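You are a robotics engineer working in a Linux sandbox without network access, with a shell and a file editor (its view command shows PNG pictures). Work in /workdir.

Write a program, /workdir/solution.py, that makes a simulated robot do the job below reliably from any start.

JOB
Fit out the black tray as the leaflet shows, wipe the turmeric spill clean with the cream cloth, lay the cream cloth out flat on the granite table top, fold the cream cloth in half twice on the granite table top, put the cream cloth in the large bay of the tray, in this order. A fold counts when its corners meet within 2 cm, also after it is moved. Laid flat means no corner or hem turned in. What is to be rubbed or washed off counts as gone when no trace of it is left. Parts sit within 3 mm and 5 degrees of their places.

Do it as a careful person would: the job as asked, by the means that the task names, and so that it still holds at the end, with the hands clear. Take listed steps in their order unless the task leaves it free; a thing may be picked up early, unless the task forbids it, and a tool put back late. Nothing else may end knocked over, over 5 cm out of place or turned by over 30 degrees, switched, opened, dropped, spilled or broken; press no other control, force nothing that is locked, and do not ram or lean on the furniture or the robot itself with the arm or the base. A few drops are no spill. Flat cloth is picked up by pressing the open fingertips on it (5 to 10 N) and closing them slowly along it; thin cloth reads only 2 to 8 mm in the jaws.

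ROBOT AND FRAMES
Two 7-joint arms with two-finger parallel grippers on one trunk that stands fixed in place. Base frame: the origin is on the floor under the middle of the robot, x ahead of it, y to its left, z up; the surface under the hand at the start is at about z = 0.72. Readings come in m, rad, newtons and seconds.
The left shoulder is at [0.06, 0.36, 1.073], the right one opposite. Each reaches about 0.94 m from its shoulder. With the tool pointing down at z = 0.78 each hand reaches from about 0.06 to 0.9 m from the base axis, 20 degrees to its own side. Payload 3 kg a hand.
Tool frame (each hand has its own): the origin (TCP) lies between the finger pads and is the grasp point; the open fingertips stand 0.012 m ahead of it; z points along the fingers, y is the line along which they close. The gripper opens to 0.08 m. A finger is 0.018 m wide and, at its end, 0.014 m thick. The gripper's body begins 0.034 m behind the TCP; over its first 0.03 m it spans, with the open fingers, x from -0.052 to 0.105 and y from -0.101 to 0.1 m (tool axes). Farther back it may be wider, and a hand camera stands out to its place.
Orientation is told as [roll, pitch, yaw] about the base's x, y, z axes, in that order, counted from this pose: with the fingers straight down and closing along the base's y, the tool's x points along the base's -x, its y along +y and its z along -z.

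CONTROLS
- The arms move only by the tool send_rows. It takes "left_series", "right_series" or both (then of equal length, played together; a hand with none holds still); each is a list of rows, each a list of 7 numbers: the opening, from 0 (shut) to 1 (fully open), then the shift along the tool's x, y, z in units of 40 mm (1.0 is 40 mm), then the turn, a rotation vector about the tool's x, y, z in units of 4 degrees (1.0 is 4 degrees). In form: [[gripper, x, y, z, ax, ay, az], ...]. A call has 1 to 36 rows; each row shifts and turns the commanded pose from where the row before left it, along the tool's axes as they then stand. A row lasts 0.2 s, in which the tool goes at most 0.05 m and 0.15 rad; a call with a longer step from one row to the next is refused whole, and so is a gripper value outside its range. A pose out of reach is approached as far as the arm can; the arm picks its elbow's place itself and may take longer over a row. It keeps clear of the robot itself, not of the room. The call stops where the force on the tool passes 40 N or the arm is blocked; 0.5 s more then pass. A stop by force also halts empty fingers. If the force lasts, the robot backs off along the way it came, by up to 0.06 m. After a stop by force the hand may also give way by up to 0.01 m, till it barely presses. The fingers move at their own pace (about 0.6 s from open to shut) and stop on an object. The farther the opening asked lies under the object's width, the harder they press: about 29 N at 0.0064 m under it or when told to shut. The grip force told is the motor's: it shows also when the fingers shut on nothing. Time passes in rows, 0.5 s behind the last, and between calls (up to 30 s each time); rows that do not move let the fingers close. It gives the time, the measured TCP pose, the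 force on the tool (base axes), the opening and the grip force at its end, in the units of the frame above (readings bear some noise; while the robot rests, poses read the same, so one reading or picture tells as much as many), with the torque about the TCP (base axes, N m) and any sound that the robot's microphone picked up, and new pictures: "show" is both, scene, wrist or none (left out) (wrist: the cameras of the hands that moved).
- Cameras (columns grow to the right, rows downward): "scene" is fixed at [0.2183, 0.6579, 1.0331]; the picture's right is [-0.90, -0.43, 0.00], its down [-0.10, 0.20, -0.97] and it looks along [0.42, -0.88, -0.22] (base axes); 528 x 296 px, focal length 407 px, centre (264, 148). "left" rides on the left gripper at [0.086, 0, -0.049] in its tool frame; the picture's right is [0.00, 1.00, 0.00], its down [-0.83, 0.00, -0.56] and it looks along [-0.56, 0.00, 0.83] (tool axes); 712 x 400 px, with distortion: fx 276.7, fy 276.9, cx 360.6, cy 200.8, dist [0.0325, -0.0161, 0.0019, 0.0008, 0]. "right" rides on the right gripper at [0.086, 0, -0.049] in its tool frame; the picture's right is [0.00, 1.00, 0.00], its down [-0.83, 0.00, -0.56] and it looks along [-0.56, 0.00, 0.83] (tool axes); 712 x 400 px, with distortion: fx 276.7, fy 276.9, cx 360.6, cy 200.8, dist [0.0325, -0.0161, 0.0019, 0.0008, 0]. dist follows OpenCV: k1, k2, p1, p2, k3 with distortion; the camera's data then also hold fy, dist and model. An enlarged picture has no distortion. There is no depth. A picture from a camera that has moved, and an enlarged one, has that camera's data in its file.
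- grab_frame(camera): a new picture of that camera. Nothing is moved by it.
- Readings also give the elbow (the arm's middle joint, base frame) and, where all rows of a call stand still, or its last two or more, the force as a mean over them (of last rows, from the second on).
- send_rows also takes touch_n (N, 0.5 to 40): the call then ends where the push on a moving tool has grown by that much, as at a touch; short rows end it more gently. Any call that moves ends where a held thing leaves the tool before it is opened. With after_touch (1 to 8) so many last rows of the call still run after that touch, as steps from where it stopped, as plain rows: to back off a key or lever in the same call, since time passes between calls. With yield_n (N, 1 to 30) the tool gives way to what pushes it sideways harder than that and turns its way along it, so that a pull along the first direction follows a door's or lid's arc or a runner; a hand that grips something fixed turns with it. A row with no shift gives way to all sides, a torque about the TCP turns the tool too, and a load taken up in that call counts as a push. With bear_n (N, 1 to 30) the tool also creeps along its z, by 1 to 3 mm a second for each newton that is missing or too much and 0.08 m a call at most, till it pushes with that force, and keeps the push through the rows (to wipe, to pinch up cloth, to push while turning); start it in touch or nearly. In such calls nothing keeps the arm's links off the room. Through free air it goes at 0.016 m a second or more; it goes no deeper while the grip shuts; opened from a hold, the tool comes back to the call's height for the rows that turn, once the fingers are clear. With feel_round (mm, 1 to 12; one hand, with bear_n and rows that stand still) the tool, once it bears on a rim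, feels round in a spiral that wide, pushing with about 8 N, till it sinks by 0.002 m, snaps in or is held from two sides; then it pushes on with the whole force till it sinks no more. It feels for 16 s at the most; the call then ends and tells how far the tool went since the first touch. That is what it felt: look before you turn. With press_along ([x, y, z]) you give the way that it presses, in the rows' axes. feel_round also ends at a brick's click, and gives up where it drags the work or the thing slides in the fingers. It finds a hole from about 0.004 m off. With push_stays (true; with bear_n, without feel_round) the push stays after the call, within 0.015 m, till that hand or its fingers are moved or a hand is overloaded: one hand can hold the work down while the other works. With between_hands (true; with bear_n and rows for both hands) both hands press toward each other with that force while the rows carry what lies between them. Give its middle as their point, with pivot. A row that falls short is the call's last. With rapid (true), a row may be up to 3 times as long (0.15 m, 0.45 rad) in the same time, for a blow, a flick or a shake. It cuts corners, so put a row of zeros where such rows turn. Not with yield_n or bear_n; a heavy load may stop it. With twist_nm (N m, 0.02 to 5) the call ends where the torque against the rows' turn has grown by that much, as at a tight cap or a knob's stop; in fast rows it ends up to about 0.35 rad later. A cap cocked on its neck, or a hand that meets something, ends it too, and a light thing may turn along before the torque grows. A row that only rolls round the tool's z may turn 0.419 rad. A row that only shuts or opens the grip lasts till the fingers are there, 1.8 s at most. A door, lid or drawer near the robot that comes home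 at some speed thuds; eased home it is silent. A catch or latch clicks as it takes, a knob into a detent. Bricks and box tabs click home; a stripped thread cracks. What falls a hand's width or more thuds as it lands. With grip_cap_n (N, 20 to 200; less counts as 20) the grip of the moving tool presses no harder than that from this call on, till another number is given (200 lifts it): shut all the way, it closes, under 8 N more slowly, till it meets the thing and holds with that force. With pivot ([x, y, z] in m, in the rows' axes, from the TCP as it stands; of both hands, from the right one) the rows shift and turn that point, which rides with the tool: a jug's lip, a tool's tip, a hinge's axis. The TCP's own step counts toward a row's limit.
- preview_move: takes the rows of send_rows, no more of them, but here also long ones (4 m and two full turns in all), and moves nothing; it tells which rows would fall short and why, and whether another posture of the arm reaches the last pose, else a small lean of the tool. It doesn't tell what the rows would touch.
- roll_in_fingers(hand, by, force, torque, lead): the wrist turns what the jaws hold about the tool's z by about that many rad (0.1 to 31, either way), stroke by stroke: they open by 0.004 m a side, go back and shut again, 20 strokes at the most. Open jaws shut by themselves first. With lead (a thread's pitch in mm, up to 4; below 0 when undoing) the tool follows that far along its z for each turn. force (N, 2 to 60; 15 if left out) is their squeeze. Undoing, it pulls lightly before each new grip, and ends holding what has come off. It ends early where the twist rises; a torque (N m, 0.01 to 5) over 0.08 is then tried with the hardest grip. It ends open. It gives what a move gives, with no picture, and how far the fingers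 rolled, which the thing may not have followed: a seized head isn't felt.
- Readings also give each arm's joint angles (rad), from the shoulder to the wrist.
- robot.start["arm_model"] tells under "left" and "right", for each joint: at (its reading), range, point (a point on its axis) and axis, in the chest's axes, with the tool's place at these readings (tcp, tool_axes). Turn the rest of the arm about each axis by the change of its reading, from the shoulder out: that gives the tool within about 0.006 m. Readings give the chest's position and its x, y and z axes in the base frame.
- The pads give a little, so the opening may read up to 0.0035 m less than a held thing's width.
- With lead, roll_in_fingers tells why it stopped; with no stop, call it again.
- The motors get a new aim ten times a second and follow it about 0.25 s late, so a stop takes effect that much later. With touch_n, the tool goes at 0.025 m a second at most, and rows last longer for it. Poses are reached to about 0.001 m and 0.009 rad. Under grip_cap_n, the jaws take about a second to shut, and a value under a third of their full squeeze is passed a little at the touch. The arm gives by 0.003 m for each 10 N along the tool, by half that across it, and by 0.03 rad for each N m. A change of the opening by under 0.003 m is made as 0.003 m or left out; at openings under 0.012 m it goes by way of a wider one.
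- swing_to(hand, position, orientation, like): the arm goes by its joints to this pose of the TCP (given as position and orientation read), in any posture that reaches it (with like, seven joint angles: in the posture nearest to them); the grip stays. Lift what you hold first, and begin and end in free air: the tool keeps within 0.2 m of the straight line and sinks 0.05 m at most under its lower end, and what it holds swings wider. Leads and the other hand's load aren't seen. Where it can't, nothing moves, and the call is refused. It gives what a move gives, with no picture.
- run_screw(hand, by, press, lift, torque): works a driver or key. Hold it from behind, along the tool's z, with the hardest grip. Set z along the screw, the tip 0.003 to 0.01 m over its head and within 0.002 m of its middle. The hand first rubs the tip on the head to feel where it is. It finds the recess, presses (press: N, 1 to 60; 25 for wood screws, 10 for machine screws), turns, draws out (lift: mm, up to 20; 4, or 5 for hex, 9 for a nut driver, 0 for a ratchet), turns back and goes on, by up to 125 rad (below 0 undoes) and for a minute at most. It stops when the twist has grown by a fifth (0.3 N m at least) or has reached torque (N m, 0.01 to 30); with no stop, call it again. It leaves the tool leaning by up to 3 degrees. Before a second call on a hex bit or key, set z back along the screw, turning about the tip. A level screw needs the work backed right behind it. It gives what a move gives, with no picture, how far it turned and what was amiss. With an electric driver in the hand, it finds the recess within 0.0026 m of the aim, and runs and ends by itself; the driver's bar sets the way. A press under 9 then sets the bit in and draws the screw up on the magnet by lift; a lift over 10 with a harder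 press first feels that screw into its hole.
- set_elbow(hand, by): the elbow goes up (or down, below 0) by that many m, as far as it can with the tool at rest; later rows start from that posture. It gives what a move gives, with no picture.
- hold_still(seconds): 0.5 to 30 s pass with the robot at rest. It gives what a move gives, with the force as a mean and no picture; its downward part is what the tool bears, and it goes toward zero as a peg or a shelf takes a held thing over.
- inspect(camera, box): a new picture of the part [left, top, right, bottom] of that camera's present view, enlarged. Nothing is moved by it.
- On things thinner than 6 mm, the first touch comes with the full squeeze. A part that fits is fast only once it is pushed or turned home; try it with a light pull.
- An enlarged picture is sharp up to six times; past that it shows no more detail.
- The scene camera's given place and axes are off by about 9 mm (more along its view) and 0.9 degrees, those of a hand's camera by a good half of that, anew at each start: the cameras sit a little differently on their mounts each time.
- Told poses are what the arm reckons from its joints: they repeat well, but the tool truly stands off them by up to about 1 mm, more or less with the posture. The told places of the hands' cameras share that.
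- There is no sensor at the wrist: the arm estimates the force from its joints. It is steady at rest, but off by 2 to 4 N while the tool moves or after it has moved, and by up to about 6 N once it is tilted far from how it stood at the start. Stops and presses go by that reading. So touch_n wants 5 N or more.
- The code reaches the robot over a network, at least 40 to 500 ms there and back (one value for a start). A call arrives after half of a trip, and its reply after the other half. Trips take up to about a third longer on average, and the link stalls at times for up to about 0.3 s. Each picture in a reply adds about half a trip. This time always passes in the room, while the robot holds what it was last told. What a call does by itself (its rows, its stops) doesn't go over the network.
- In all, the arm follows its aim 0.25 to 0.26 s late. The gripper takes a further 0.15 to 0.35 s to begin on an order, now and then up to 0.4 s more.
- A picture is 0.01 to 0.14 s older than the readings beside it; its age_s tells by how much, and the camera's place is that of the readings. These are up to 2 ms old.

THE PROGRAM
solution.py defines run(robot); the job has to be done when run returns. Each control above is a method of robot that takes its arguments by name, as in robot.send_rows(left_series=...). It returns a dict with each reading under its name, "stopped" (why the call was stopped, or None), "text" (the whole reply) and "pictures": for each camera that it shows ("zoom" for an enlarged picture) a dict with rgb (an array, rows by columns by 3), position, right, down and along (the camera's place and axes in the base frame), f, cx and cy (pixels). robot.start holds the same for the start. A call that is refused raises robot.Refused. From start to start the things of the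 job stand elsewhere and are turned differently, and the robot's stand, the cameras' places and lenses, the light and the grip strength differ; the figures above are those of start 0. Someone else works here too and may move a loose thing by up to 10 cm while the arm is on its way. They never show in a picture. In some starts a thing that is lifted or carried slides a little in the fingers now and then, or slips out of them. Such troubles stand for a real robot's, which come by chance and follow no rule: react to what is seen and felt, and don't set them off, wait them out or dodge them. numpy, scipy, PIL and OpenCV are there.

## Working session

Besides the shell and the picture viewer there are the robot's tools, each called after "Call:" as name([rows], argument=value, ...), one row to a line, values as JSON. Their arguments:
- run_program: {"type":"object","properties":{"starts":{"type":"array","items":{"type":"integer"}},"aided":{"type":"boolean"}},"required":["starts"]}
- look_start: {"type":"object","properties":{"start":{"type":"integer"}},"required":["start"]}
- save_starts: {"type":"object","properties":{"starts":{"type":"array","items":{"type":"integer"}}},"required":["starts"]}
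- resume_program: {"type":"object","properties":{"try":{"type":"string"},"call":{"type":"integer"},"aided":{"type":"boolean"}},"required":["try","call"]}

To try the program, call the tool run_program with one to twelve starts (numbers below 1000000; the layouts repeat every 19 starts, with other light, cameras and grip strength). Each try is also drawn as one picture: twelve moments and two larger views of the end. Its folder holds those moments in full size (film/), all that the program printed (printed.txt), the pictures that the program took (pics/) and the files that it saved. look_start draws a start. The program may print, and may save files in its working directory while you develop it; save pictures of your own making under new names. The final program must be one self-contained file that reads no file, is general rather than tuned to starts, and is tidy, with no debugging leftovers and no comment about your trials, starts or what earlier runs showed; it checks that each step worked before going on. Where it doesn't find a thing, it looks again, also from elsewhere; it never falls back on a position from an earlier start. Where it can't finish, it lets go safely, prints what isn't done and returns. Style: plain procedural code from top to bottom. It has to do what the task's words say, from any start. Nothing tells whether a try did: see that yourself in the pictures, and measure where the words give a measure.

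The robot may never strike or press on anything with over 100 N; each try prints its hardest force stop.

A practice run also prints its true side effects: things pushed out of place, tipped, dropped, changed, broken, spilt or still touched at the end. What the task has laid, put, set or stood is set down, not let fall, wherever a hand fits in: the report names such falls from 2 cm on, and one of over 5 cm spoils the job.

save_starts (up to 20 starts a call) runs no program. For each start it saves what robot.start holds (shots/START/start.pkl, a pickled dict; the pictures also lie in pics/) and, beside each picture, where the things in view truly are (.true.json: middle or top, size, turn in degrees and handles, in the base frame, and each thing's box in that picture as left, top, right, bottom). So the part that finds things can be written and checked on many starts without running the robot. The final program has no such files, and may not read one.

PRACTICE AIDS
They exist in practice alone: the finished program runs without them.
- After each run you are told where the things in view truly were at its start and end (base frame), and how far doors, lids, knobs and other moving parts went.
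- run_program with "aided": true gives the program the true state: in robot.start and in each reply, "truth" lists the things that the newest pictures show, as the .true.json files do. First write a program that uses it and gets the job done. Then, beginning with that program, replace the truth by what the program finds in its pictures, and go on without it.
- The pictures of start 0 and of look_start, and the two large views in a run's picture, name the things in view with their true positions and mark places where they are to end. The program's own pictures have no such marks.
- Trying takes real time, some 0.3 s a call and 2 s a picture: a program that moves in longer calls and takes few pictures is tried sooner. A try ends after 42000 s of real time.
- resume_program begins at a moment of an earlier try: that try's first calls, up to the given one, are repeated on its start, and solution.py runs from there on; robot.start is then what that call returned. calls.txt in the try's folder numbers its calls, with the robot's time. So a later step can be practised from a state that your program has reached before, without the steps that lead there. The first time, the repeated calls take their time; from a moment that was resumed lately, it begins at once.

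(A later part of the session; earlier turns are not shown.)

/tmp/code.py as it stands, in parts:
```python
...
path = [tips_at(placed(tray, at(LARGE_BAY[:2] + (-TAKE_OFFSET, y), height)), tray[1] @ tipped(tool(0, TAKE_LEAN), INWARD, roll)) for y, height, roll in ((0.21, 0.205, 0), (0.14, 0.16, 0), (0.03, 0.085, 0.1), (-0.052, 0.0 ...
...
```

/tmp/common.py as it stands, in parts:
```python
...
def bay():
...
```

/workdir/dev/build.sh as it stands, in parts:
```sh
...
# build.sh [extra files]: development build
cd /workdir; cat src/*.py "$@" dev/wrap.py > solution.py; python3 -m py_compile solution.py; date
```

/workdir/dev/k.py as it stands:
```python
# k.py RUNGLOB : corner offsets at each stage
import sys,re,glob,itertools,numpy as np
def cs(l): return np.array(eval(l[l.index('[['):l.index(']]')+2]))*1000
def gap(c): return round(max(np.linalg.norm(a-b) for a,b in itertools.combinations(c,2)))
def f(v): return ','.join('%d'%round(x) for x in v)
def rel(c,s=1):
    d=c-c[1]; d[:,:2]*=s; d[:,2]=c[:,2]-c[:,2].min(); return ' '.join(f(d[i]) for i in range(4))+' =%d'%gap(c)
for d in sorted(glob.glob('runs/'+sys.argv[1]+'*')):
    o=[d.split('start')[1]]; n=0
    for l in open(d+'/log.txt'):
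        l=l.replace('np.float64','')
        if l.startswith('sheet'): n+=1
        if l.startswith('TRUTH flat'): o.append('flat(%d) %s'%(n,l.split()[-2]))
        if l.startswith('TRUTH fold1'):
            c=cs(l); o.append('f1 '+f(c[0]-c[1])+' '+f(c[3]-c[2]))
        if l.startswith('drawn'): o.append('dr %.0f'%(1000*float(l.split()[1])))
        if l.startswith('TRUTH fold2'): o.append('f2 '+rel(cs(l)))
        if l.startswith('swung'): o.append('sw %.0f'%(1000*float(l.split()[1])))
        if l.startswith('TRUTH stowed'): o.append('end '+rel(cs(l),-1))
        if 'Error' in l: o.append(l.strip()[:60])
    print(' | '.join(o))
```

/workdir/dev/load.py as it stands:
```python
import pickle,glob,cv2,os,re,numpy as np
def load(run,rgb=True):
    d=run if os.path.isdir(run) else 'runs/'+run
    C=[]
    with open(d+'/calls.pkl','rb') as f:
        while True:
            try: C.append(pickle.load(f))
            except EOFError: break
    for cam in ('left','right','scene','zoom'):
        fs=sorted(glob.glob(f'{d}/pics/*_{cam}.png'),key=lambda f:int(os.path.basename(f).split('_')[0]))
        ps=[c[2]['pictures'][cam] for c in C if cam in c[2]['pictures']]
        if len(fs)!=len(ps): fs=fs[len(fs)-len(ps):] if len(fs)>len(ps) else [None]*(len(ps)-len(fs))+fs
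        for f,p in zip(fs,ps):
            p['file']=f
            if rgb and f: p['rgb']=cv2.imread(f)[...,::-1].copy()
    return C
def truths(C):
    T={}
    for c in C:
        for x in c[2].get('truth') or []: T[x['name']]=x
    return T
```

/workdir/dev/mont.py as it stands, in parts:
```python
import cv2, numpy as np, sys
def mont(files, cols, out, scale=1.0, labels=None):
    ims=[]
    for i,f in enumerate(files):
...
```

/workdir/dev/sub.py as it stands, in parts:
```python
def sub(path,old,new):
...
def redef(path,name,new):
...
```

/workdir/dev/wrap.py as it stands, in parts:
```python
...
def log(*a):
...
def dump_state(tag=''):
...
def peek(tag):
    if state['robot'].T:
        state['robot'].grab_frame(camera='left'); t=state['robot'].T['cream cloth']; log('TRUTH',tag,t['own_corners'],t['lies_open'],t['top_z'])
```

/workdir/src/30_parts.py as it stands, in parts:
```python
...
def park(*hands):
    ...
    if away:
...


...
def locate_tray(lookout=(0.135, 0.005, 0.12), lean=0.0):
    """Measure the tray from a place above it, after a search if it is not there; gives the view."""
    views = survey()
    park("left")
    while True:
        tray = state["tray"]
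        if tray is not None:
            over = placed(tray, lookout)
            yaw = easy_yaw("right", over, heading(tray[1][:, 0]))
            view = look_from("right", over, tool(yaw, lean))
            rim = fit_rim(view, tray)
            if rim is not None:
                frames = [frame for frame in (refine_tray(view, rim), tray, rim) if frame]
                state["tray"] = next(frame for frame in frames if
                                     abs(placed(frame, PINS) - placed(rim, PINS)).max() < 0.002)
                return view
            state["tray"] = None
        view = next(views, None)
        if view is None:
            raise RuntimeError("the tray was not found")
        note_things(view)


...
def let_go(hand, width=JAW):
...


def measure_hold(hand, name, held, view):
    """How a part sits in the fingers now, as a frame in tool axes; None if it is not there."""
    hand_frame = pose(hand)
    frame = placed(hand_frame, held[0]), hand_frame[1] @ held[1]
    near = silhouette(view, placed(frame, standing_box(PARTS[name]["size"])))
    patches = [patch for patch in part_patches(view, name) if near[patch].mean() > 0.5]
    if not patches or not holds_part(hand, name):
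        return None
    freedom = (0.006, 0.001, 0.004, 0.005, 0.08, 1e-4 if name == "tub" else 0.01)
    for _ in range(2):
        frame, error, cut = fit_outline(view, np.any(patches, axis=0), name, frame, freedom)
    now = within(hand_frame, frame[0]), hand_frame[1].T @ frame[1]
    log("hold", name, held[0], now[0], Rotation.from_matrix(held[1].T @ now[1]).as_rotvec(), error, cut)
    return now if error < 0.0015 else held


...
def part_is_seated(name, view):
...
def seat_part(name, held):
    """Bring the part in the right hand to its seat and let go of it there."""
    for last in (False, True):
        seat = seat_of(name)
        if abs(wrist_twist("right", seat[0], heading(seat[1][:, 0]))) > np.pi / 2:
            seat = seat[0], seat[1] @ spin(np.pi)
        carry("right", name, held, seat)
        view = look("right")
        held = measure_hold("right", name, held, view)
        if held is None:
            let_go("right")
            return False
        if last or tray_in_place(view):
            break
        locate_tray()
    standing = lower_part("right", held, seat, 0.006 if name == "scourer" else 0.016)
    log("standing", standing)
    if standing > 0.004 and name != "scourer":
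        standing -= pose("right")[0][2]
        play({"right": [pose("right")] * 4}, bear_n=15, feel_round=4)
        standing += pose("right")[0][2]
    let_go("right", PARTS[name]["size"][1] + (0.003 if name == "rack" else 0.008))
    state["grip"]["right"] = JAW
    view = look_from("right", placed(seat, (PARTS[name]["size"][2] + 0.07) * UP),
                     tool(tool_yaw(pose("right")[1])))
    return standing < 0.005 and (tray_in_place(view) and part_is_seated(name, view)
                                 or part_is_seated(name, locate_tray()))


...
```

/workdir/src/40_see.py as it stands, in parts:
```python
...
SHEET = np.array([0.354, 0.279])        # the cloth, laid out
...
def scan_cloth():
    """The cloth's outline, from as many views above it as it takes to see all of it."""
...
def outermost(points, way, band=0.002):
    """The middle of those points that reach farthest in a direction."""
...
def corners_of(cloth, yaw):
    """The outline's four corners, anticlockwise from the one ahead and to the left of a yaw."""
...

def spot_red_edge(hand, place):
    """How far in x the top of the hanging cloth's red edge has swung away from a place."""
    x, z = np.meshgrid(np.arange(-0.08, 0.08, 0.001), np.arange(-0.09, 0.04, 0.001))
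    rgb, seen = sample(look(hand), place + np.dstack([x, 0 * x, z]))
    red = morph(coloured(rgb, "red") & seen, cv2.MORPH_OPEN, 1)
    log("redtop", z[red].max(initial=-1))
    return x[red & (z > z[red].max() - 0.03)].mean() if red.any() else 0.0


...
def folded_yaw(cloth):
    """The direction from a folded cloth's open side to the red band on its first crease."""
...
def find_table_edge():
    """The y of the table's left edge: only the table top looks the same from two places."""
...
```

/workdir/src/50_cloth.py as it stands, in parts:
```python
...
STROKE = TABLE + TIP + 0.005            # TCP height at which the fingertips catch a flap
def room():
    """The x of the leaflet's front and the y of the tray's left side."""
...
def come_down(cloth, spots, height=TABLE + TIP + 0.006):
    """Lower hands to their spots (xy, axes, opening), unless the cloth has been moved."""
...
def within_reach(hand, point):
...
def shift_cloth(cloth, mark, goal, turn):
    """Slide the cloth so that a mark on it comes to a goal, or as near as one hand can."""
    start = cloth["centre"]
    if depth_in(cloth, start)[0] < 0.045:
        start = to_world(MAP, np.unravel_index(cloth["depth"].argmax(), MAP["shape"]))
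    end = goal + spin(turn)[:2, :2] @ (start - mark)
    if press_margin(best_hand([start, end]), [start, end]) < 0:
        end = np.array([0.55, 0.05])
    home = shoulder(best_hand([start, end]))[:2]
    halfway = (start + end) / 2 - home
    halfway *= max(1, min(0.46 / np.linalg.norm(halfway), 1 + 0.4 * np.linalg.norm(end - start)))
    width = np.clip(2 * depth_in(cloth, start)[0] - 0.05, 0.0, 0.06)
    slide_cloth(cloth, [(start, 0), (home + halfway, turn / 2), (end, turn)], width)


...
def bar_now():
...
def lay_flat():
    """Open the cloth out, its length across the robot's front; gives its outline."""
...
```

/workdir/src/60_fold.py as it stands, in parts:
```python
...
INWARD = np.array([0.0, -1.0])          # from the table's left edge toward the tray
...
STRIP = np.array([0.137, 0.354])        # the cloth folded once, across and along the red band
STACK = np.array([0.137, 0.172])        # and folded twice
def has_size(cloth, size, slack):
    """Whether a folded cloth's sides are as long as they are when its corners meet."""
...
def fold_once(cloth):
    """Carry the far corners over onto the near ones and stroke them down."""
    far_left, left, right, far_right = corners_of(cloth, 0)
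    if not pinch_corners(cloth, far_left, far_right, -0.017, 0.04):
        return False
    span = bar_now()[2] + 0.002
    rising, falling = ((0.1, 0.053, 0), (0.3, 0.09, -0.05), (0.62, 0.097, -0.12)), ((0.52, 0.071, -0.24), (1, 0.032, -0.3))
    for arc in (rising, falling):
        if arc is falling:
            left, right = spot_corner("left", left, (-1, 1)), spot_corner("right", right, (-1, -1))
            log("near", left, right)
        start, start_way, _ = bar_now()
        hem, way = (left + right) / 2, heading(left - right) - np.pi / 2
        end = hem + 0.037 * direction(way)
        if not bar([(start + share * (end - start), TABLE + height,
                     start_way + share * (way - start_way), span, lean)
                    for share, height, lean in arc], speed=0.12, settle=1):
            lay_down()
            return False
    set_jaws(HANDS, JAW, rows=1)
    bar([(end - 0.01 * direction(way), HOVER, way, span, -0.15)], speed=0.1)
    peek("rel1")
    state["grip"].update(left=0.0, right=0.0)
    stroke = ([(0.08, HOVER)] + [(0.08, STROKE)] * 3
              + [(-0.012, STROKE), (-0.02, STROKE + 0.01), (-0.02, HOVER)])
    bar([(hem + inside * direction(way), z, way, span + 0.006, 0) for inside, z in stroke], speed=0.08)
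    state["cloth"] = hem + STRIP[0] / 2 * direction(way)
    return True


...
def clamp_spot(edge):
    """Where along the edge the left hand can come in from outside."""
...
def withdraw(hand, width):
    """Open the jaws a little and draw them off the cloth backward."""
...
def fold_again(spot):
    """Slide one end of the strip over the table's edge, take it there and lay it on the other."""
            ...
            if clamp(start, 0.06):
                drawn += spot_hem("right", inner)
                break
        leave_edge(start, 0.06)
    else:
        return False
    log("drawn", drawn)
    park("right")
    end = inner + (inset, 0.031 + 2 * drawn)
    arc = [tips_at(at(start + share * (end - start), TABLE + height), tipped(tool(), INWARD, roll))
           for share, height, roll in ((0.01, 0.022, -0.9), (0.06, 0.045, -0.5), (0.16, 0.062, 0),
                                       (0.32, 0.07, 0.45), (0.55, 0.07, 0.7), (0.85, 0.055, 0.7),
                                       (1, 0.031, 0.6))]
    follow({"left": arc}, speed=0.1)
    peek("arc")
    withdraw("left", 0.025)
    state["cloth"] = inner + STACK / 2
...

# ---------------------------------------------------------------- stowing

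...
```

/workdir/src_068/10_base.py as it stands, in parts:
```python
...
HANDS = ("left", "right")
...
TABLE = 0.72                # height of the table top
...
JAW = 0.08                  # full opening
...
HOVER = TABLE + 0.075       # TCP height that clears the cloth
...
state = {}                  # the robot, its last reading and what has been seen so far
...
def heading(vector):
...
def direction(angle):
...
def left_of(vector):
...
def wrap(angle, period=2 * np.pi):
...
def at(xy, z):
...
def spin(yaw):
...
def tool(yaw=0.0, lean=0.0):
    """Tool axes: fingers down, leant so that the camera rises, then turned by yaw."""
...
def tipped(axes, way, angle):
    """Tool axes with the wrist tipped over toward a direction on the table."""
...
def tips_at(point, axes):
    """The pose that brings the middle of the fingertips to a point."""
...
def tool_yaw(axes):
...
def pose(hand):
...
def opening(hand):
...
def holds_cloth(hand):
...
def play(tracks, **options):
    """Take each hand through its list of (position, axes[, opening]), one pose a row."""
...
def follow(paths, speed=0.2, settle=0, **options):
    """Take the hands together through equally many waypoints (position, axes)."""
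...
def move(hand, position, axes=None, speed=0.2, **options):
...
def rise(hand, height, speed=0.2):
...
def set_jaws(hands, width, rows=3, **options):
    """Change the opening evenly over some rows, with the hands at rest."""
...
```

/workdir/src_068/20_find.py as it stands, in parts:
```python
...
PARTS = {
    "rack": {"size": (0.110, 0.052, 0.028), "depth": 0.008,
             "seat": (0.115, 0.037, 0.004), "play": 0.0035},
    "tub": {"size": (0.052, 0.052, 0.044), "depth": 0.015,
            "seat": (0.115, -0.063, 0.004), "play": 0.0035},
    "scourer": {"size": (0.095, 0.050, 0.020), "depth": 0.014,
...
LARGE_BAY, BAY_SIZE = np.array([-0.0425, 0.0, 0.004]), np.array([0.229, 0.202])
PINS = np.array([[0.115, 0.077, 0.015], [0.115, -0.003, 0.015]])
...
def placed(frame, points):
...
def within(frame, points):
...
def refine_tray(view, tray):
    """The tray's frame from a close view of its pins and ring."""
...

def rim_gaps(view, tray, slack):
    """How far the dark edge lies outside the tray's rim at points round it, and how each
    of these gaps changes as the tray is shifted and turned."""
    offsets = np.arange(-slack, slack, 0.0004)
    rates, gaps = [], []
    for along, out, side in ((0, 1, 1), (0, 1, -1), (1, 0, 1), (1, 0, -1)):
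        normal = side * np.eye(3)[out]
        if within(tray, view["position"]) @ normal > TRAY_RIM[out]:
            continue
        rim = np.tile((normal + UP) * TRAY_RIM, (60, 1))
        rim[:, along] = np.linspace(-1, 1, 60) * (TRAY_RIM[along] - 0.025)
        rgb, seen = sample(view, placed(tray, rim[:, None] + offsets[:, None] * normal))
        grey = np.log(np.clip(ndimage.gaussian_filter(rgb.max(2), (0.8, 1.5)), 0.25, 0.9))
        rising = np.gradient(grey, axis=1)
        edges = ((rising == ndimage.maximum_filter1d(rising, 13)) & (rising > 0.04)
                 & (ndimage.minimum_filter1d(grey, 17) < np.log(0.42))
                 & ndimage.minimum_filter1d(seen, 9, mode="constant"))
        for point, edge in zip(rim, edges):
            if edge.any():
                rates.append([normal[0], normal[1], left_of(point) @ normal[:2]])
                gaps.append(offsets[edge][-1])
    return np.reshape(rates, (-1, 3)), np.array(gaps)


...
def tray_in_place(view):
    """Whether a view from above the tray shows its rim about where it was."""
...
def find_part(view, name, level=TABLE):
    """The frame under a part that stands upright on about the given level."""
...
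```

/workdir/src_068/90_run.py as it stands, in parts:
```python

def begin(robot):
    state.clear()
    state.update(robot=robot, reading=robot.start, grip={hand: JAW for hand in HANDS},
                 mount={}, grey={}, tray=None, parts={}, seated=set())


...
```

```bash
cd /workdir && ls start0 start0/pics shots/0 shots/0/pics; python3 -c "
import json,glob
for f in glob.glob('start0/pics/*.json')+glob.glob('shots/0/pics/*right*true.json'): print(f, str(json.load(open(f)))[:900])
"; grep -A3 -h '^tray' runs/074_start38[1-7]/log.txt | grep -v '^--' | grep -v '#' | cut -c1-80 | grep -v grasp
```

```text
shots/0:
pics
start.pkl

shots/0/pics:
000_left.json
000_left.png
000_left.true.json
000_right.json
000_right.png
000_right.true.json
000_scene.json
000_scene.png
000_scene.true.json

start0:
pics

start0/pics:
000_left.json
000_left.png
000_right.json
000_right.png
000_scene.json
000_scene.png
start0/pics/000_left.json {'position': [0.5594, 0.142, 1.0886], 'right': [0.0007, 1.0, -0.0001], 'down': [0.8264, -0.0005, 0.5631], 'along': [0.5631, -0.0005, -0.8264], 'f': 276.7, 'cx': 360.6, 'cy': 200.8, 'fy': 276.9, 'dist': [0.0325, -0.0161, 0.0019, 0.0008, 0], 'model': 'radial', 'age_s': 0.04}
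start0/pics/000_scene.json {'position': [0.2183, 0.6579, 1.0331], 'right': [-0.9008, -0.4341, 0.0], 'down': [-0.0974, 0.2022, -0.9745], 'along': [0.4231, -0.8779, -0.2245], 'f': 406.6, 'cx': 264.0, 'cy': 148.0, 'age_s': 0.075}
start0/pics/000_right.json {'position': [0.3706, -0.2704, 1.0702], 'right': [0.001, 1.0, -0.0003], 'down': [0.8266, -0.0007, 0.5627], 'along': [0.5627, -0.0008, -0.8266], 'f': 276.7, 'cx': 360.6, 'cy': 200.8, 'fy': 276.9, 'dist': [0.0325, -0.0161, 0.0019, 0.0008, 0], 'model': 'radial', 'age_s': 0.031}
shots/0/pics/000_right.true.json {'time_s': 0.0, 'things': [{'name': 'yellow rack', 'centre': [0.742, -0.272, 0.734], 'size': [0.11, 0.052, 0.028], 'yaw': -100.0, 'tilt': 0, 'foot_top_z': [0.72, 0.748], 'box': [330, 244, 398, 283]}, {'name': 'white soap tub', 'centre': [0.706, -0.069, 0.742], 'size': [0.052, 0.052, 0.044], 'yaw': -57.0, 'tilt': 0, 'foot_top_z': [0.72, 0.764], 'box': [464, 234, 506, 275]}, {'name': 'green scourer', 'centre': [0.601, -0.287, 0.73], 'size': [0.095, 0.05, 0.02], 'yaw': 88.0, 'tilt': 0, 'foot_top_z': [0.72, 0.74], 'box': [322, 180, 387, 214]}, {'name': 'cream cloth', 'centre': [0.582, 0.195, 0.725], 'corners': [[0.781, 0.213, 0.731], [0.618, 0.308, 0.726], [0.382, 0.143, 0.724], [0.516, 0.065, 0.729]], 'top_z': 0.749, 'own_corners': [[0.594, 0.227, 0.725], [0.382, 0.143, 0.724], [0.515, 0.233, 0.722], [0.785, 0.244, 0.721]], 'lies_open': 0.57, 'box': [612, 37, 735, 281]}, {'name': 'turmeric 
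tray [[ 0.6464 -0.4338]
 [ 0.6466 -0.4336]
 [ 0.6464 -0.4334]] -0.15611545721356188
tray [[ 0.6463 -0.2844]
 [ 0.6464 -0.284 ]
 [ 0.6463 -0.2841]] -0.09366113823916279
tray [[ 0.6465 -0.2907]
 [ 0.6397 -0.2881]
 [ 0.6464 -0.2885]] 2.073255551399553
  part rack [ 0.766  -0.2463  0.724 ] 89.2 0.41 0.0
tray [[ 0.6489 -0.2897]
 [ 0.6418 -0.287 ]
 [ 0.6489 -0.2881]] 0.24592385170187958
tray [[ 0.6949 -0.3857]
 [ 0.6951 -0.3856]
 [ 0.6949 -0.386 ]] -0.2874760925059003
tray [[ 0.6465 -0.4369]
 [ 0.6465 -0.4361]
 [ 0.6465 -0.4361]] -0.11516498724075604
tray [[ 0.6468 -0.4379]
 [ 0.6469 -0.4499]
 [ 0.6468 -0.4385]] 0.5542846597915877
tray [[ 0.6963 -0.4345]
 [ 0.6966 -0.4341]
 [ 0.6963 -0.4339]] -0.2557538802217622
tray [[ 0.6962 -0.4346]
 [ 0.6958 -0.447 ]
 [ 0.6962 -0.4358]] 0.08082722253472989
tray [[ 0.6453 -0.3845]
 [ 0.6456 -0.3838]
 [ 0.6453 -0.3836]] -0.19873894144894128
tray [[ 0.6469 -0.379 ]
 [ 0.6499 -0.4001]
 [ 0.6471 -0.3888]] 1.06809418080632
```

View /workdir/start0/pics/000_right.png

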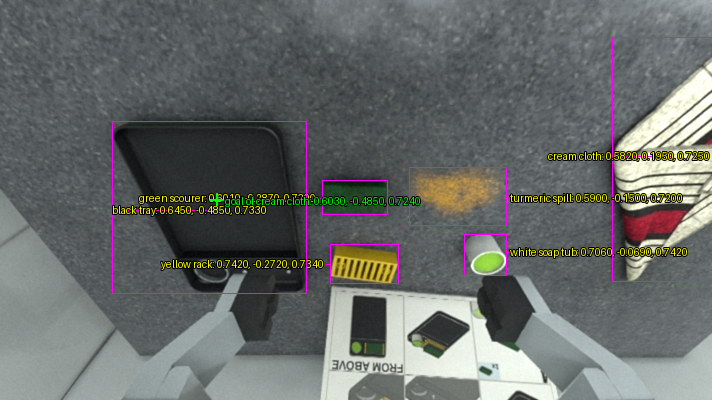

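```bash
cd /workdir && cp -r src src_074 && cat dev/sub.py && python3 dev/k.py 074 | sed 's/| sw.*//' && python3 dev/k.py 068 | sed 's/| end.*//' && grep -h -E '^(size|near|TRUTH (flat|rel1|fold1))' runs/074_start{398,9}/log.txt | cut -c1-150
```

```text
def sub(path,old,new):
    s=open(path).read()
    assert s.count(old)==1,(path,s.count(old),old[:60])
    open(path,'w').write(s.replace(old,new))
def redef(path,name,new):
    "replace a top-level function"
    import re
    s=open(path).read()
    m=re.search(r'^def %s\(.*?(?=^\S(?<!\)))'%name,s+'\nX',re.S|re.M)
    a=m.start(); m2=re.compile(r'\n\n\n(?=\S)|\n*\Z').search(s,a); 
    end=m2.start()
    new=new.strip('\n')
    s=s[:a]+new+s[end:] if new else s[:a]+s[m2.end():]
    open(path,'w').write(s.rstrip('\n')+'\n')
381 | flat(6) 1.0 | f1 3,2,10 3,4,14 | dr 2 | f2 3,-8,3 0,0,4 2,-12,0 0,-9,1 =13 
382 | flat(7) 1.0 | f1 0,0,7 2,2,12 | dr 4 | f2 2,-7,3 0,0,4 -3,-12,0 -5,-10,2 =13 
383 | flat(6) 0.99 | f1 3,2,8 9,5,19 | dr 3 | f2 3,-7,3 0,0,8 -3,-7,0 -4,-1,3 =11 
384 | flat(5) 0.99 | f1 4,1,10 2,4,14 | dr 4 | f2 3,-7,2 0,0,3 -1,-9,0 -4,-5,1 =10 
386 | flat(5) 1.0 | f1 1,1,9 2,4,15 | dr 2 | f2 5,-7,3 0,0,4 -3,-9,0 -6,-6,1 =11 
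387 | flat(5) 1.0 | f1 1,2,6 1,4,14 | dr 3 | f2 2,-6,2 0,0,4 -4,-5,0 -7,-1,2 =10 
390 | flat(5) 1.0 | f1 3,-1,7 4,7,15 | dr 5 | f2 4,-5,3 0,0,5 -2,-8,0 -3,0,3 =10 
391 | flat(5) 1.0 | f1 0,5,13 -7,8,18 | dr 0 | f2 -1,-8,2 0,0,10 4,-8,0 -12,0,2 =18 
392 | flat(5) 1.0 | f1 7,0,2 10,6,12 | dr 1 | f2 6,-4,3 0,0,4 -2,-4,0 5,2,2 =9 
397 | flat(5) 1.0 | f1 1,1,7 0,2,14 | dr 1 | f2 1,-5,3 0,0,5 -2,-10,0 -5,-8,1 =11 
398 | flat(7) 1.0 | f1 -9,-3,3 -6,24,15 | dr 1 | f2 2,-10,0 0,0,5 -7,-6,0 -14,17,12 =34 
9 | flat(5) 1.0 | f1 -2,0,7 17,0,21 | dr 2 | f2 -2,-7,3 0,0,5 -3,-13,0 -2,-10,2 =14 
1 | flat(7) 1.0 | f1 -11,6,10 10,-1,13 | f2 -12,3,1 0,0,0 -6,-16,1 -5,-15,0 =20 
10 | raise RuntimeError("the cloth would not lie flat") | RuntimeError: the cloth would not lie flat
13 | flat(6) 1.0 | f1 -10,7,13 5,-1,13 | f2 -12,0,0 0,0,0 -14,3,3 -13,-1,1 =15 
14 | if state['reading'].get('time',0)-s.start.get('time',0)>CAP: | SystemError: time cap
15 | flat(6) 0.97 | f1 -1,4,6 4,0,11 | f2 -2,3,1 0,0,0 -1,10,9 1,4,3 =13 
16 | flat(12) 0.99 | f1 -18,-6,7 6,1,3 | if state['reading'].get('time',0)-s.start.get('time',0)>CAP: | SystemError: time cap
2 | if state['reading'].get('time',0)-s.start.get('time',0)>CAP: | SystemError: time cap
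3 | raise RuntimeError("the cloth could not be rubbed over the s | RuntimeError: the cloth could not be rubbed over the spill
5 | flat(12) 1.0 | f1 -7,-5,-14 -1,-1,-10 | f2 -3,-4,0 0,0,2 -5,1,2 -6,5,4 =10 
6 | raise RuntimeError("the cloth would not lie flat") | RuntimeError: the cloth would not lie flat
8 | raise RuntimeError("the cloth would not lie flat") | RuntimeError: the cloth would not lie flat
9 | KeyError: 'bare'
TRUTH flat [[0.726, 0.277, 0.721], [0.449, 0.271, 0.721], [0.453, -0.079, 0.721], [0.734, -0.068, 0.722]] 1.0 0.731
near [0.4683 0.2749] [ 0.4748 -0.0747]
TRUTH rel1 [[0.469, 0.275, 0.73], [0.468, 0.278, 0.721], [0.472, -0.078, 0.721], [0.469, -0.054, 0.737]] 0.51 0.742
TRUTH fold1 [[0.43, 0.276, 0.724], [0.439, 0.279, 0.721], [0.445, -0.075, 0.721], [0.439, -0.051, 0.736]] 0.52 0.738
size [ 3. -3. -6. 22.]
size [ 8.  6. -7.  7.]
size [-27.  -3.  36. -22.]
TRUTH flat [[0.726, 0.285, 0.721], [0.448, 0.277, 0.721], [0.455, -0.076, 0.721], [0.735, -0.066, 0.722]] 1.0 0.728
near [0.4695 0.2775] [ 0.4778 -0.0777]
TRUTH rel1 [[0.468, 0.28, 0.734], [0.466, 0.28, 0.722], [0.474, -0.077, 0.721], [0.49, -0.073, 0.742]] 0.54 0.742
TRUTH fold1 [[0.479, 0.287, 0.729], [0.481, 0.287, 0.722], [0.397, -0.058, 0.721], [0.414, -0.058, 0.742]] 0.53 0.742
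size [ 3.  0.  0. 14.]
size [10.  6. -6. 19.]
size [ 0. -5. 30. 14.]
```

```bash
cd /workdir && cat > dev/after.py <<'EOF'
# after.py RUNS(glob, comma) STAGE offsets(comma, in pictures) cols W x0 y0 x1 y1 : pictures near a stage
import sys,glob,cv2; sys.path.insert(0,'dev')
from mont import mont
from load import load
a=sys.argv; ims=[];L=[]
for d in sum((sorted(glob.glob('runs/'+g)) for g in a[1].split(',')),[]):
    n=[int(l.split()[2]) for l in open(d+'/log.txt') if l.startswith('STAGE '+a[2])]
    if not n: continue
    C=load(d,False); P=[(i,p['file']) for i,c in enumerate(C) for p in c[2]['pictures'].values()]
    k=sum(i<=n[0] for i,_ in P)
    for o in map(int,a[3].split(',')):
        im=cv2.imread(P[k+o][1])[::-1,::-1]
        x0,y0,x1,y1=map(int,a[6:10]) if len(a)>6 else (0,0,712,400); im=im[y0:y1,x0:x1]; W=int(a[5])
        ims.append(cv2.resize(im,(W,W*im.shape[0]//im.shape[1]),interpolation=cv2.INTER_CUBIC)); L.append(d.split('start')[1]+' #%d'%P[k+o][0])
mont(ims,int(a[4]),'view/a.png',1,L)
EOF
python3 dev/after.py 074_start398,074_start9,074_start391,074_start384 fold1 0 2 700 200 110 520 290
```

```text
(no output)
```

View /workdir/view/a.png

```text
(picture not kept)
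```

```bash
cd /workdir && python3 dev/after.py 074_start398,074_start9,074_start391,074_start384 fold1 0 2 640 190 180 530 330; awk '/STAGE flat/{f=1} /STAGE fold1/{f=0} f' runs/074_start398/log.txt | cut -c1-230
```

```text
STAGE flat 195 374.3
TRUTH flat [[0.726, 0.277, 0.721], [0.449, 0.271, 0.721], [0.453, -0.079, 0.721], [0.734, -0.068, 0.722]] 1.0 0.731
  #196 378.6 send_  L [0.7075, 0.2595, 0.7948] [-0.002, 0.004, -1.555] F[1.4, 0.2, 0.5] w0.0399 R [0.7124, -0.0525, 0.7921] [0.005, 0.002, 1.59] F[-0.2, 0.3, -0.2] w0.0399 
  #197 grab_frame left ([[0.726, 0.277, 0.721], [0.449, 0.271, 0.721], [0.453, -0.079, 0.721], [0.734, -0.068, 0.722]], 1.0) SPILL
unmoved [0, 0]
  #198 380.6 send_  L [0.7072, 0.26, 0.7382] [0.002, -0.003, -1.553] F[0.9, 0.3, 0.7] w0.0399 R [0.7135, -0.0515, 0.7377] [-0.007, 0.005, 1.59] F[-0.5, -0.8, 0.3] w0.0399 
  #199 382.3 send_ {'bear_n': 8, 'grip_cap_n': 200} L [0.708, 0.2597, 0.7337] [-0.002, -0.004, -1.553] F[0.2, -0.3, 8.8] w0.0403 R [0.7141, -0.0514, 0.734] [-0.002, 0.003, 1.59] F[-0.5, 0.2, 8.1] w0.0399 
  #200 396.5 send_ {'bear_n': 8} L [0.708, 0.2594, 0.7337] [-0.002, -0.005, -1.546] F[-0.2, -0.6, 7.9] w0.0033 R [0.7145, -0.0514, 0.734] [-0.003, -0.006, 1.588] F[-1.4, 0.7, 7.1] w0.003 
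WIDTH 0.0033 0.003
  #201 397.5 send_  L [0.707, 0.2596, 0.7439] [-0.002, -0.004, -1.546] F[2.1, -0.5, 0.2] w0.003 R [0.7135, -0.0523, 0.7443] [-0.003, -0.004, 1.587] F[0.3, 0.6, -0.8] w0.0026 
WIDTH 0.003 0.0026
  #202 400.0 send_  L [0.5692, 0.2565, 0.8171] [0.12, 0.002, -1.562] F[2.0, -0.9, 1.1] w0.003 R [0.5744, -0.0571, 0.8183] [-0.121, 0.005, 1.595] F[1.3, 4.6, -0.5] w0.0026 
  #203 grab_frame left ([[0.569, 0.263, 0.828], [0.468, 0.276, 0.721], [0.473, -0.08, 0.721], [0.577, -0.069, 0.805]], 0.57) SPILL
  #204 grab_frame right ([[0.569, 0.263, 0.828], [0.468, 0.276, 0.721], [0.473, -0.08, 0.721], [0.577, -0.069, 0.805]], 0.57) SPILL
near [0.4683 0.2749] [ 0.4748 -0.0747]
  #205 402.4 send_  L [0.5058, 0.2571, 0.7519] [0.3, 0.002, -1.552] F[1.5, -0.4, -0.6] w0.003 R [0.5117, -0.0559, 0.7516] [-0.295, 0.002, 1.583] F[0.1, 2.1, -0.2] w0.0026 
  #206 404.4 send_  L [0.5056, 0.2579, 0.7512] [0.3, 0.001, -1.549] F[2.9, 1.3, 1.0] w0.0799 R [0.5112, -0.0566, 0.7515] [-0.295, 0.002, 1.583] F[-0.1, 1.6, 0.1] w0.0799 
  #207 405.8 send_  L [0.4952, 0.2574, 0.7947] [0.154, 0.002, -1.553] F[1.5, 1.4, -0.5] w0.0799 R [0.5011, -0.0564, 0.7958] [-0.152, 0.0, 1.592] F[0.5, -0.9, -1.8] w0.0799 
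  #208 grab_frame left ([[0.469, 0.275, 0.73], [0.468, 0.278, 0.721], [0.472, -0.078, 0.721], [0.469, -0.054, 0.737]], 0.51) SPILL
TRUTH rel1 [[0.469, 0.275, 0.73], [0.468, 0.278, 0.721], [0.472, -0.078, 0.721], [0.469, -0.054, 0.737]] 0.51 0.742
  #209 410.4 send_  L [0.4486, 0.2604, 0.7955] [0.0, -0.002, -1.553] F[1.1, 0.3, 0.0] w0.0 R [0.455, -0.0608, 0.7945] [-0.002, -0.002, 1.588] F[-1.4, 0.9, -0.8] w0.0 
```

View /workdir/view/a.png

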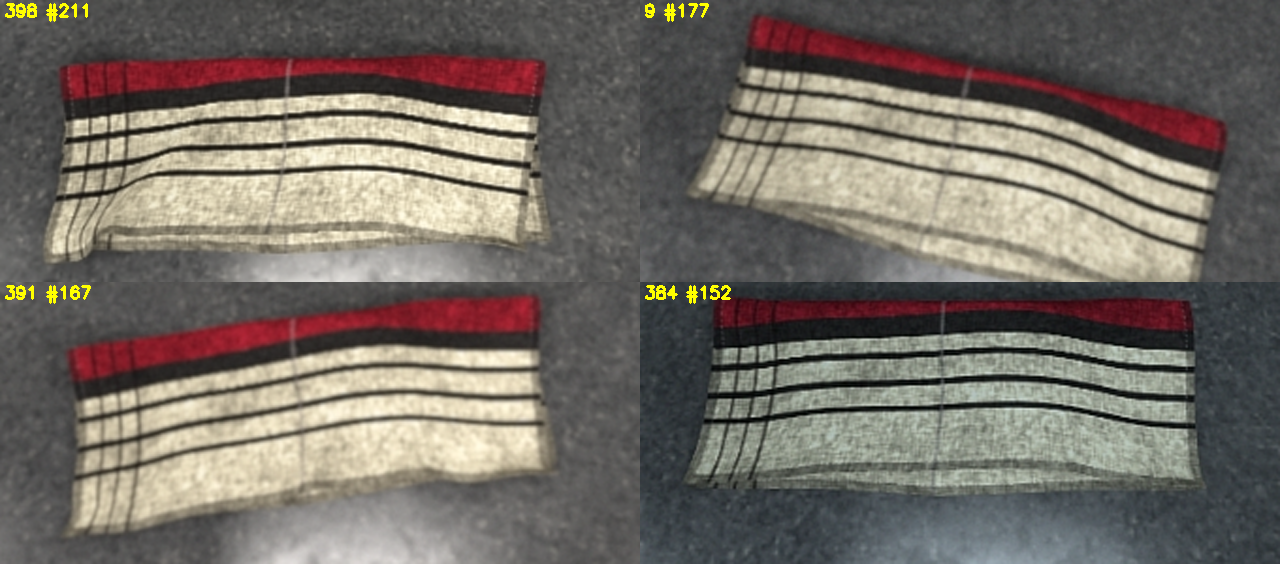

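```bash
cd /workdir && python3 - <<'EOF'
import glob,re,numpy as np
for d in sorted(glob.glob('runs/074*')):
    L=open(d+'/log.txt').read().split('\n')
    i=next(k for k,l in enumerate(L) if l.startswith('TRUTH flat'))
    cs=lambda l: np.array(eval(l[l.index('[['):l.index(']]')+2]))
    c=cs(L[i]); m=[l for l in L[:i] if l.startswith('flat')][-1]
    j=next(k for k in range(i,len(L)) if L[k].startswith('near'))
    P=lambda l: [np.array(eval(x)) for x in re.findall(r'[LR] (\[[^\]]*\])',l)]
    g=P(next(l for l in L[i:] if 'bear_n' in l)); up=P(L[j-3]); cu=cs(L[j-1]); dn=P(L[j+1]); r=cs(next(l for l in L[j:] if 'TRUTH rel1' in l))
    f=lambda v:np.round(1000*np.array(v)).astype(int)
    print(d[14:],f(np.linalg.norm(c-np.roll(c,-1,0),axis=1)),m[5:m.index(']')+1],'grip',f(c[0]-g[0])[:2],f(c[3]-g[1])[:2],'up',f(cu[0]-up[0]),f(cu[3]-up[1]),'span',f(np.linalg.norm(dn[0]-dn[1])),'rel',f(r[0]-dn[0])[:2],f(r[3]-dn[1])[:2],f(r[0]-r[1]),f(r[3]-r[2]))
EOF
```

```text
381 [275 351 280 351] [-8. -4. -7. -6.] grip [16 18] [ 19 -19] up [  2  19 -13] [  2 -18 -13] span 317 rel [-35  17] [-30 -20] [ 5  1 13] [12  4 20]
382 [275 350 280 352] [-7. -1. -5. -7.] grip [16 18] [ 19 -18] up [  2  19 -12] [  2 -17 -13] span 319 rel [-38  19] [-29 -17] [1 1 8] [12  4 20]
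383 [275 345 280 348] [-13.  -2.  -8.  -5.] grip [16 19] [ 17 -16] up [  2  19 -13] [  2 -15 -13] span 315 rel [-31  25] [-30 -13] [ 7  4 13] [11  8 20]
384 [276 351 279 350] [-6. -2. -7. -4.] grip [15 19] [ 16 -16] up [  2  20 -12] [  2 -17 -12] span 317 rel [-34  20] [-28 -16] [ 6  1 13] [12  5 21]
386 [274 351 280 350] [-6. -3. -6. -6.] grip [15 19] [ 18 -16] up [  1  19 -12] [  2 -17 -12] span 318 rel [-35  19] [-27 -16] [ 3  1 12] [13  4 21]
387 [274 352 279 351] [-6. -3. -7. -8.] grip [16 20] [ 19 -16] up [  2  19 -13] [  2 -16 -13] span 318 rel [-39  20] [-29 -17] [1 1 7] [11  4 19]
390 [278 349 279 345] [-8. -2. -8. -1.] grip [15 16] [ 18 -15] up [-1 21  5] [  3 -15 -12] span 316 rel [-26  20] [-20 -14] [13  3 13] [18  7 21]
391 [277 347 278 351] [-10.  -4.  -7.  -7.] grip [19 21] [ 19 -15] up [ 1 18 -7] [  3 -15 -13] span 318 rel [16 25] [ 18 -12] [55  6  3] [55  4  3]
392 [277 348 281 347] [-8. -1. -6.  0.] grip [15 16] [ 20 -16] up [ 0 18  4] [  2 -15 -12] span 318 rel [-27  18] [-21 -14] [9 0 3] [23  5 19]
397 [274 346 278 351] [-11.  -3.  -7.  -8.] grip [15 19] [ 17 -17] up [  2  19 -11] [  2 -17 -12] span 318 rel [-38  19] [-29 -16] [1 1 8] [12  3 21]
398 [277 350 281 345] [ -7.  -1. -11.  -3.] grip [18 17] [ 20 -17] up [ 0  7 11] [  3 -12 -13] span 313 rel [-37  18] [-43   2] [ 1 -3  9] [-3 24 16]
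9 [278 353 280 351] [-3. -1. -4. -5.] grip [16 19] [ 16 -14] up [  1  20 -13] [  2 -14 -13] span 320 rel [-39  19] [-25 -14] [ 2  0 12] [16  4 21]
```

```bash
cd /workdir && python3 - <<'EOF'
import sys; sys.path.insert(0,'dev')
from sub import sub,redef
P='src/30_parts.py'; F='src/60_fold.py'; C='src/50_cloth.py'
sub(P,'''                frames = [frame for frame in (refine_tray(view, rim), tray, rim) if frame]
                state["tray"] = next(frame for frame in frames if
                                     abs(placed(frame, PINS) - placed(rim, PINS)).max() < 0.002)
''','''                frames = (refine_tray(view, rim), tray_by_rack(view, rim), tray, rim)
                state["tray"] = next(frame for frame in frames if frame and
                                     abs(placed(frame, PINS) - placed(rim, PINS)).max() < 0.002)
''')
sub('src/20_find.py','''def rim_gaps(''','''def tray_by_rack(view, tray):
    """The tray's frame from the rack, once that hides the pins."""
    seat = placed(tray, PARTS["rack"]["seat"])
    rack = find_part(view, "rack", seat[2])
    return rack and (at(tray[0] + 0.7 * (rack[0] - seat), TABLE), tray[1])


def rim_gaps(''')
sub(P,'''    freedom = (0.006, 0.001, 0.004, 0.005, 0.08, 1e-4 if name == "tub" else 0.01)
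''','''    # Of the tub only the soap shows, which tells its depth in the fingers and little else.
    freedom = ((2e-4, 2e-4, 0.004, 1e-3, 1e-3, 1e-4) if name == "tub"
               else (0.006, 0.0005, 0.004, 0.005, 0.08, 0.01))
''')
sub(P,'''    return standing < 0.005 and (tray_in_place(view) and part_is_seated(name, view)
                                 or part_is_seated(name, locate_tray()))
''','''    locate_tray()
    return standing < 0.005 and part_is_seated(name, view)
''')
redef('src/40_see.py','spot_red_edge','')
sub(C,'''    end = goal + spin(turn)[:2, :2] @ (start - mark)
''','''    start = np.maximum(start, (0, room()[1] + 0.06))
    end = goal + spin(turn)[:2, :2] @ (start - mark)
''')
sub(F,'span = bar_now()[2] + 0.002','span = SHEET[0] - 0.034')
sub(F,'0.031 + 2 * drawn','0.027 + 2 * drawn')
s=open(F).read(); s=s[:s.index('# ---------------------------------------------------------------- stowing')]
s+='''def fold_cloth():
    """Lay the cloth out flat and fold it twice; a fold that went askew is shaken out again."""
    spot = clamp_spot(find_table_edge())
    state["spot"] = spot; dump_state("edge")
    for _ in range(4):
        cloth = lay_flat()
        dump_state("flat")
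        if fold_once(cloth) and fold_again(spot):
            return
    raise RuntimeError("the corners of the folded cloth would not meet")


# ---------------------------------------------------------------- stowing

GRIP_INSET = 0.05                       # the open end is held so far from the four corners


def pinch_stack(cloth, yaw, width=0.06):
    """Pinch up all layers at the open end: one finger bears on them and stays, while the other
    comes in over the bare table."""
    along, inward = direction(yaw), left_of(direction(yaw))
    spot = corners_of(cloth, yaw)[2] + GRIP_INSET * along
    hem = outermost(cloth["outline"][abs((cloth["outline"] - spot) @ along) < 0.012], -inward)
    spot = spot + ((hem - spot) @ inward + width / 2 - 0.005) * inward
    axes = tipped(tool(yaw), -inward, 0.06)
    if not come_down(cloth, {"right": (spot, axes, width)}, STROKE + 0.005):
        return False
    play({"right": [pose("right")] * 6}, bear_n=8, grip_cap_n=200)
    for _ in range(3):
        position, gap = pose("right")[0], opening("right")
        if play({"right": [(position + min(1, (row - 0.5) / 10) * (gap / 2 - 0.004) * at(inward, 0),
                            axes, gap * max(0, 1 - row / 10)) for row in range(1, 13)]}, bear_n=8):
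            break
    log("WIDTH", opening("right")); peek("held")
    if not holds_cloth("right"):
        set_jaws(["right"], width, rows=2)
    return holds_cloth("right")


def draw_into_bay():
    """Draw the held cloth over the tray's side and set it down in the large bay."""
    tray = state["tray"]
    axes = tray[1] @ tipped(tool(), INWARD, 0.3)
    lane = LARGE_BAY[0] + GRIP_INSET - STACK[0] / 2
    start = within(tray, pose("right")[0])
    path = [at(start + (0, 0.005, 0), 0.045), (lane, min(start[1], 0.06), 0.045),
            (lane, min(start[1], 0.0), 0.04), (lane, -0.048, 0.022)]
    follow({"right": [tips_at(placed(tray, point), axes) for point in path]}, speed=0.07, settle=1)
    log("WIDTH", opening("right")); peek("in")
    state["cloth"] = pose("right")[0][:2] + (0, 0.05)
    withdraw("right", 0.048)


def stow():
    """Slide the folded cloth up to the tray, draw it in and see that it lies there, still folded."""
    for _ in range(10):
        state["grip"]["right"] = JAW
        locate_tray((0.0, 0.0, 0.24), 0.3)
        tray, cloth = state["tray"], scan_cloth()
        outline = (within(tray, np.insert(cloth["outline"], 2, TABLE, axis=1)) - LARGE_BAY)[:, :2]
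        log("bay", outline.min(0), outline.max(0))
        if (abs(outline) < BAY_SIZE / 2 + 0.008).all():
            if not has_size(cloth, STACK, (0.028, 0.028)):
                raise RuntimeError("the cloth lies in the bay, but its folds have shifted")
            return
        yaw = folded_yaw(cloth)
        turn = wrap(heading(tray[1][:, 0]) - yaw)
        beside = within_reach("left", placed(tray, LARGE_BAY + (0, 0.27, 0))[:2])
        ready = np.abs(cloth["centre"] - beside).max() < 0.025 and abs(turn) < 0.12
        if not ready and outline[:, 1].min() > 0.015:
            shift_cloth(cloth, cloth["centre"], beside, turn)
        elif outline[:, 1].min() < 0.025 - BAY_SIZE[1] / 2:
            break
        elif pinch_stack(cloth, yaw):
            draw_into_bay()
        rise("right", HOVER, 0.1)
    raise RuntimeError("the cloth would not go into the bay")
'''
s=s.replace('''    state["cloth"] = hem + STRIP[0] / 2 * direction(way)
''','''    state["cloth"] = hem + STRIP[0] / 2 * direction(way)
    peek("s"); dump_state("fold1")
''')
open(F,'w').write(s)
open('src/90_run.py','w').write('''

# ---------------------------------------------------------------- the job

def let_go_safely():
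    """Lower whatever a hand still holds till it touches, and release it."""
    for hand in HANDS:
        if state["grip"][hand] == 0 and opening(hand) > 0.001:
            position, axes = pose(hand)
            move(hand, at(position, STROKE + 0.005), tool(tool_yaw(axes)), speed=0.025, touch_n=7)
            let_go(hand, opening(hand) + 0.02)


def run(robot):
    state.clear()
    state.update(robot=robot, reading=robot.start, grip={hand: JAW for hand in HANDS},
                 mount={}, grey={}, tray=None, parts={}, seated=set())
    to_do = {"look round": calibrate, "fit out the tray": fit_out_tray, "wipe the spill": wipe_spill,
             "lay out and fold the cloth": fold_cloth, "put the cloth in the bay": stow}
    try:
        for name, step in list(to_do.items()):
            step()
            del to_do[name]
            dump_state(dict(fit_out_tray="fitted", wipe_spill="wiped", fold_cloth="fold2", stow="stowed").get(step.__name__, "begun"))
        print("The job is done.")
    except (RuntimeError, ValueError, robot.Refused) as trouble:
        log(_tb.format_exc())
        print(f"Stopped, because {trouble}. Not done: {'; '.join(to_do)}.")
        let_go_safely()
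    park(*HANDS)
''')
# dev helpers no longer find begin() in src
open('dev/wrap.py','a').write('''def begin(robot):
    state.clear()
    state.update(robot=robot, reading=robot.start, grip={hand: JAW for hand in HANDS}, mount={}, grey={}, tray=None, parts={}, seated=set())
''')
sub('dev/wrap.py',"state['robot'].grab_frame(camera='left'); t=","state['robot'].grab_frame(camera='right' if tag in ('held','in','s') else 'left'); t=")
EOF
dev/build.sh; python3 dev/undef.py; grep -n "def reach_edge" -A8 src/60_fold.py
```

```text
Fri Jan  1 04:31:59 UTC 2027
unused {'begin'}
65:def reach_edge(cloth, spot, width, other_hand):
66-    """Bring the open left jaws round the cloth where it sticks out over the table's edge."""
67-    position, axes, state["grip"]["left"] = clamp_pose(spot, width)
68-    outside = position - at(0.055 * INWARD, 0)
69-    return (travel({"left": (at(outside, TABLE + 0.1), axes), "right": other_hand})
70-            and cloth_in_place(cloth, "left") and move("left", outside, axes)
71-            and move("left", position, axes, speed=0.08, settle=1))
72-
73-
```

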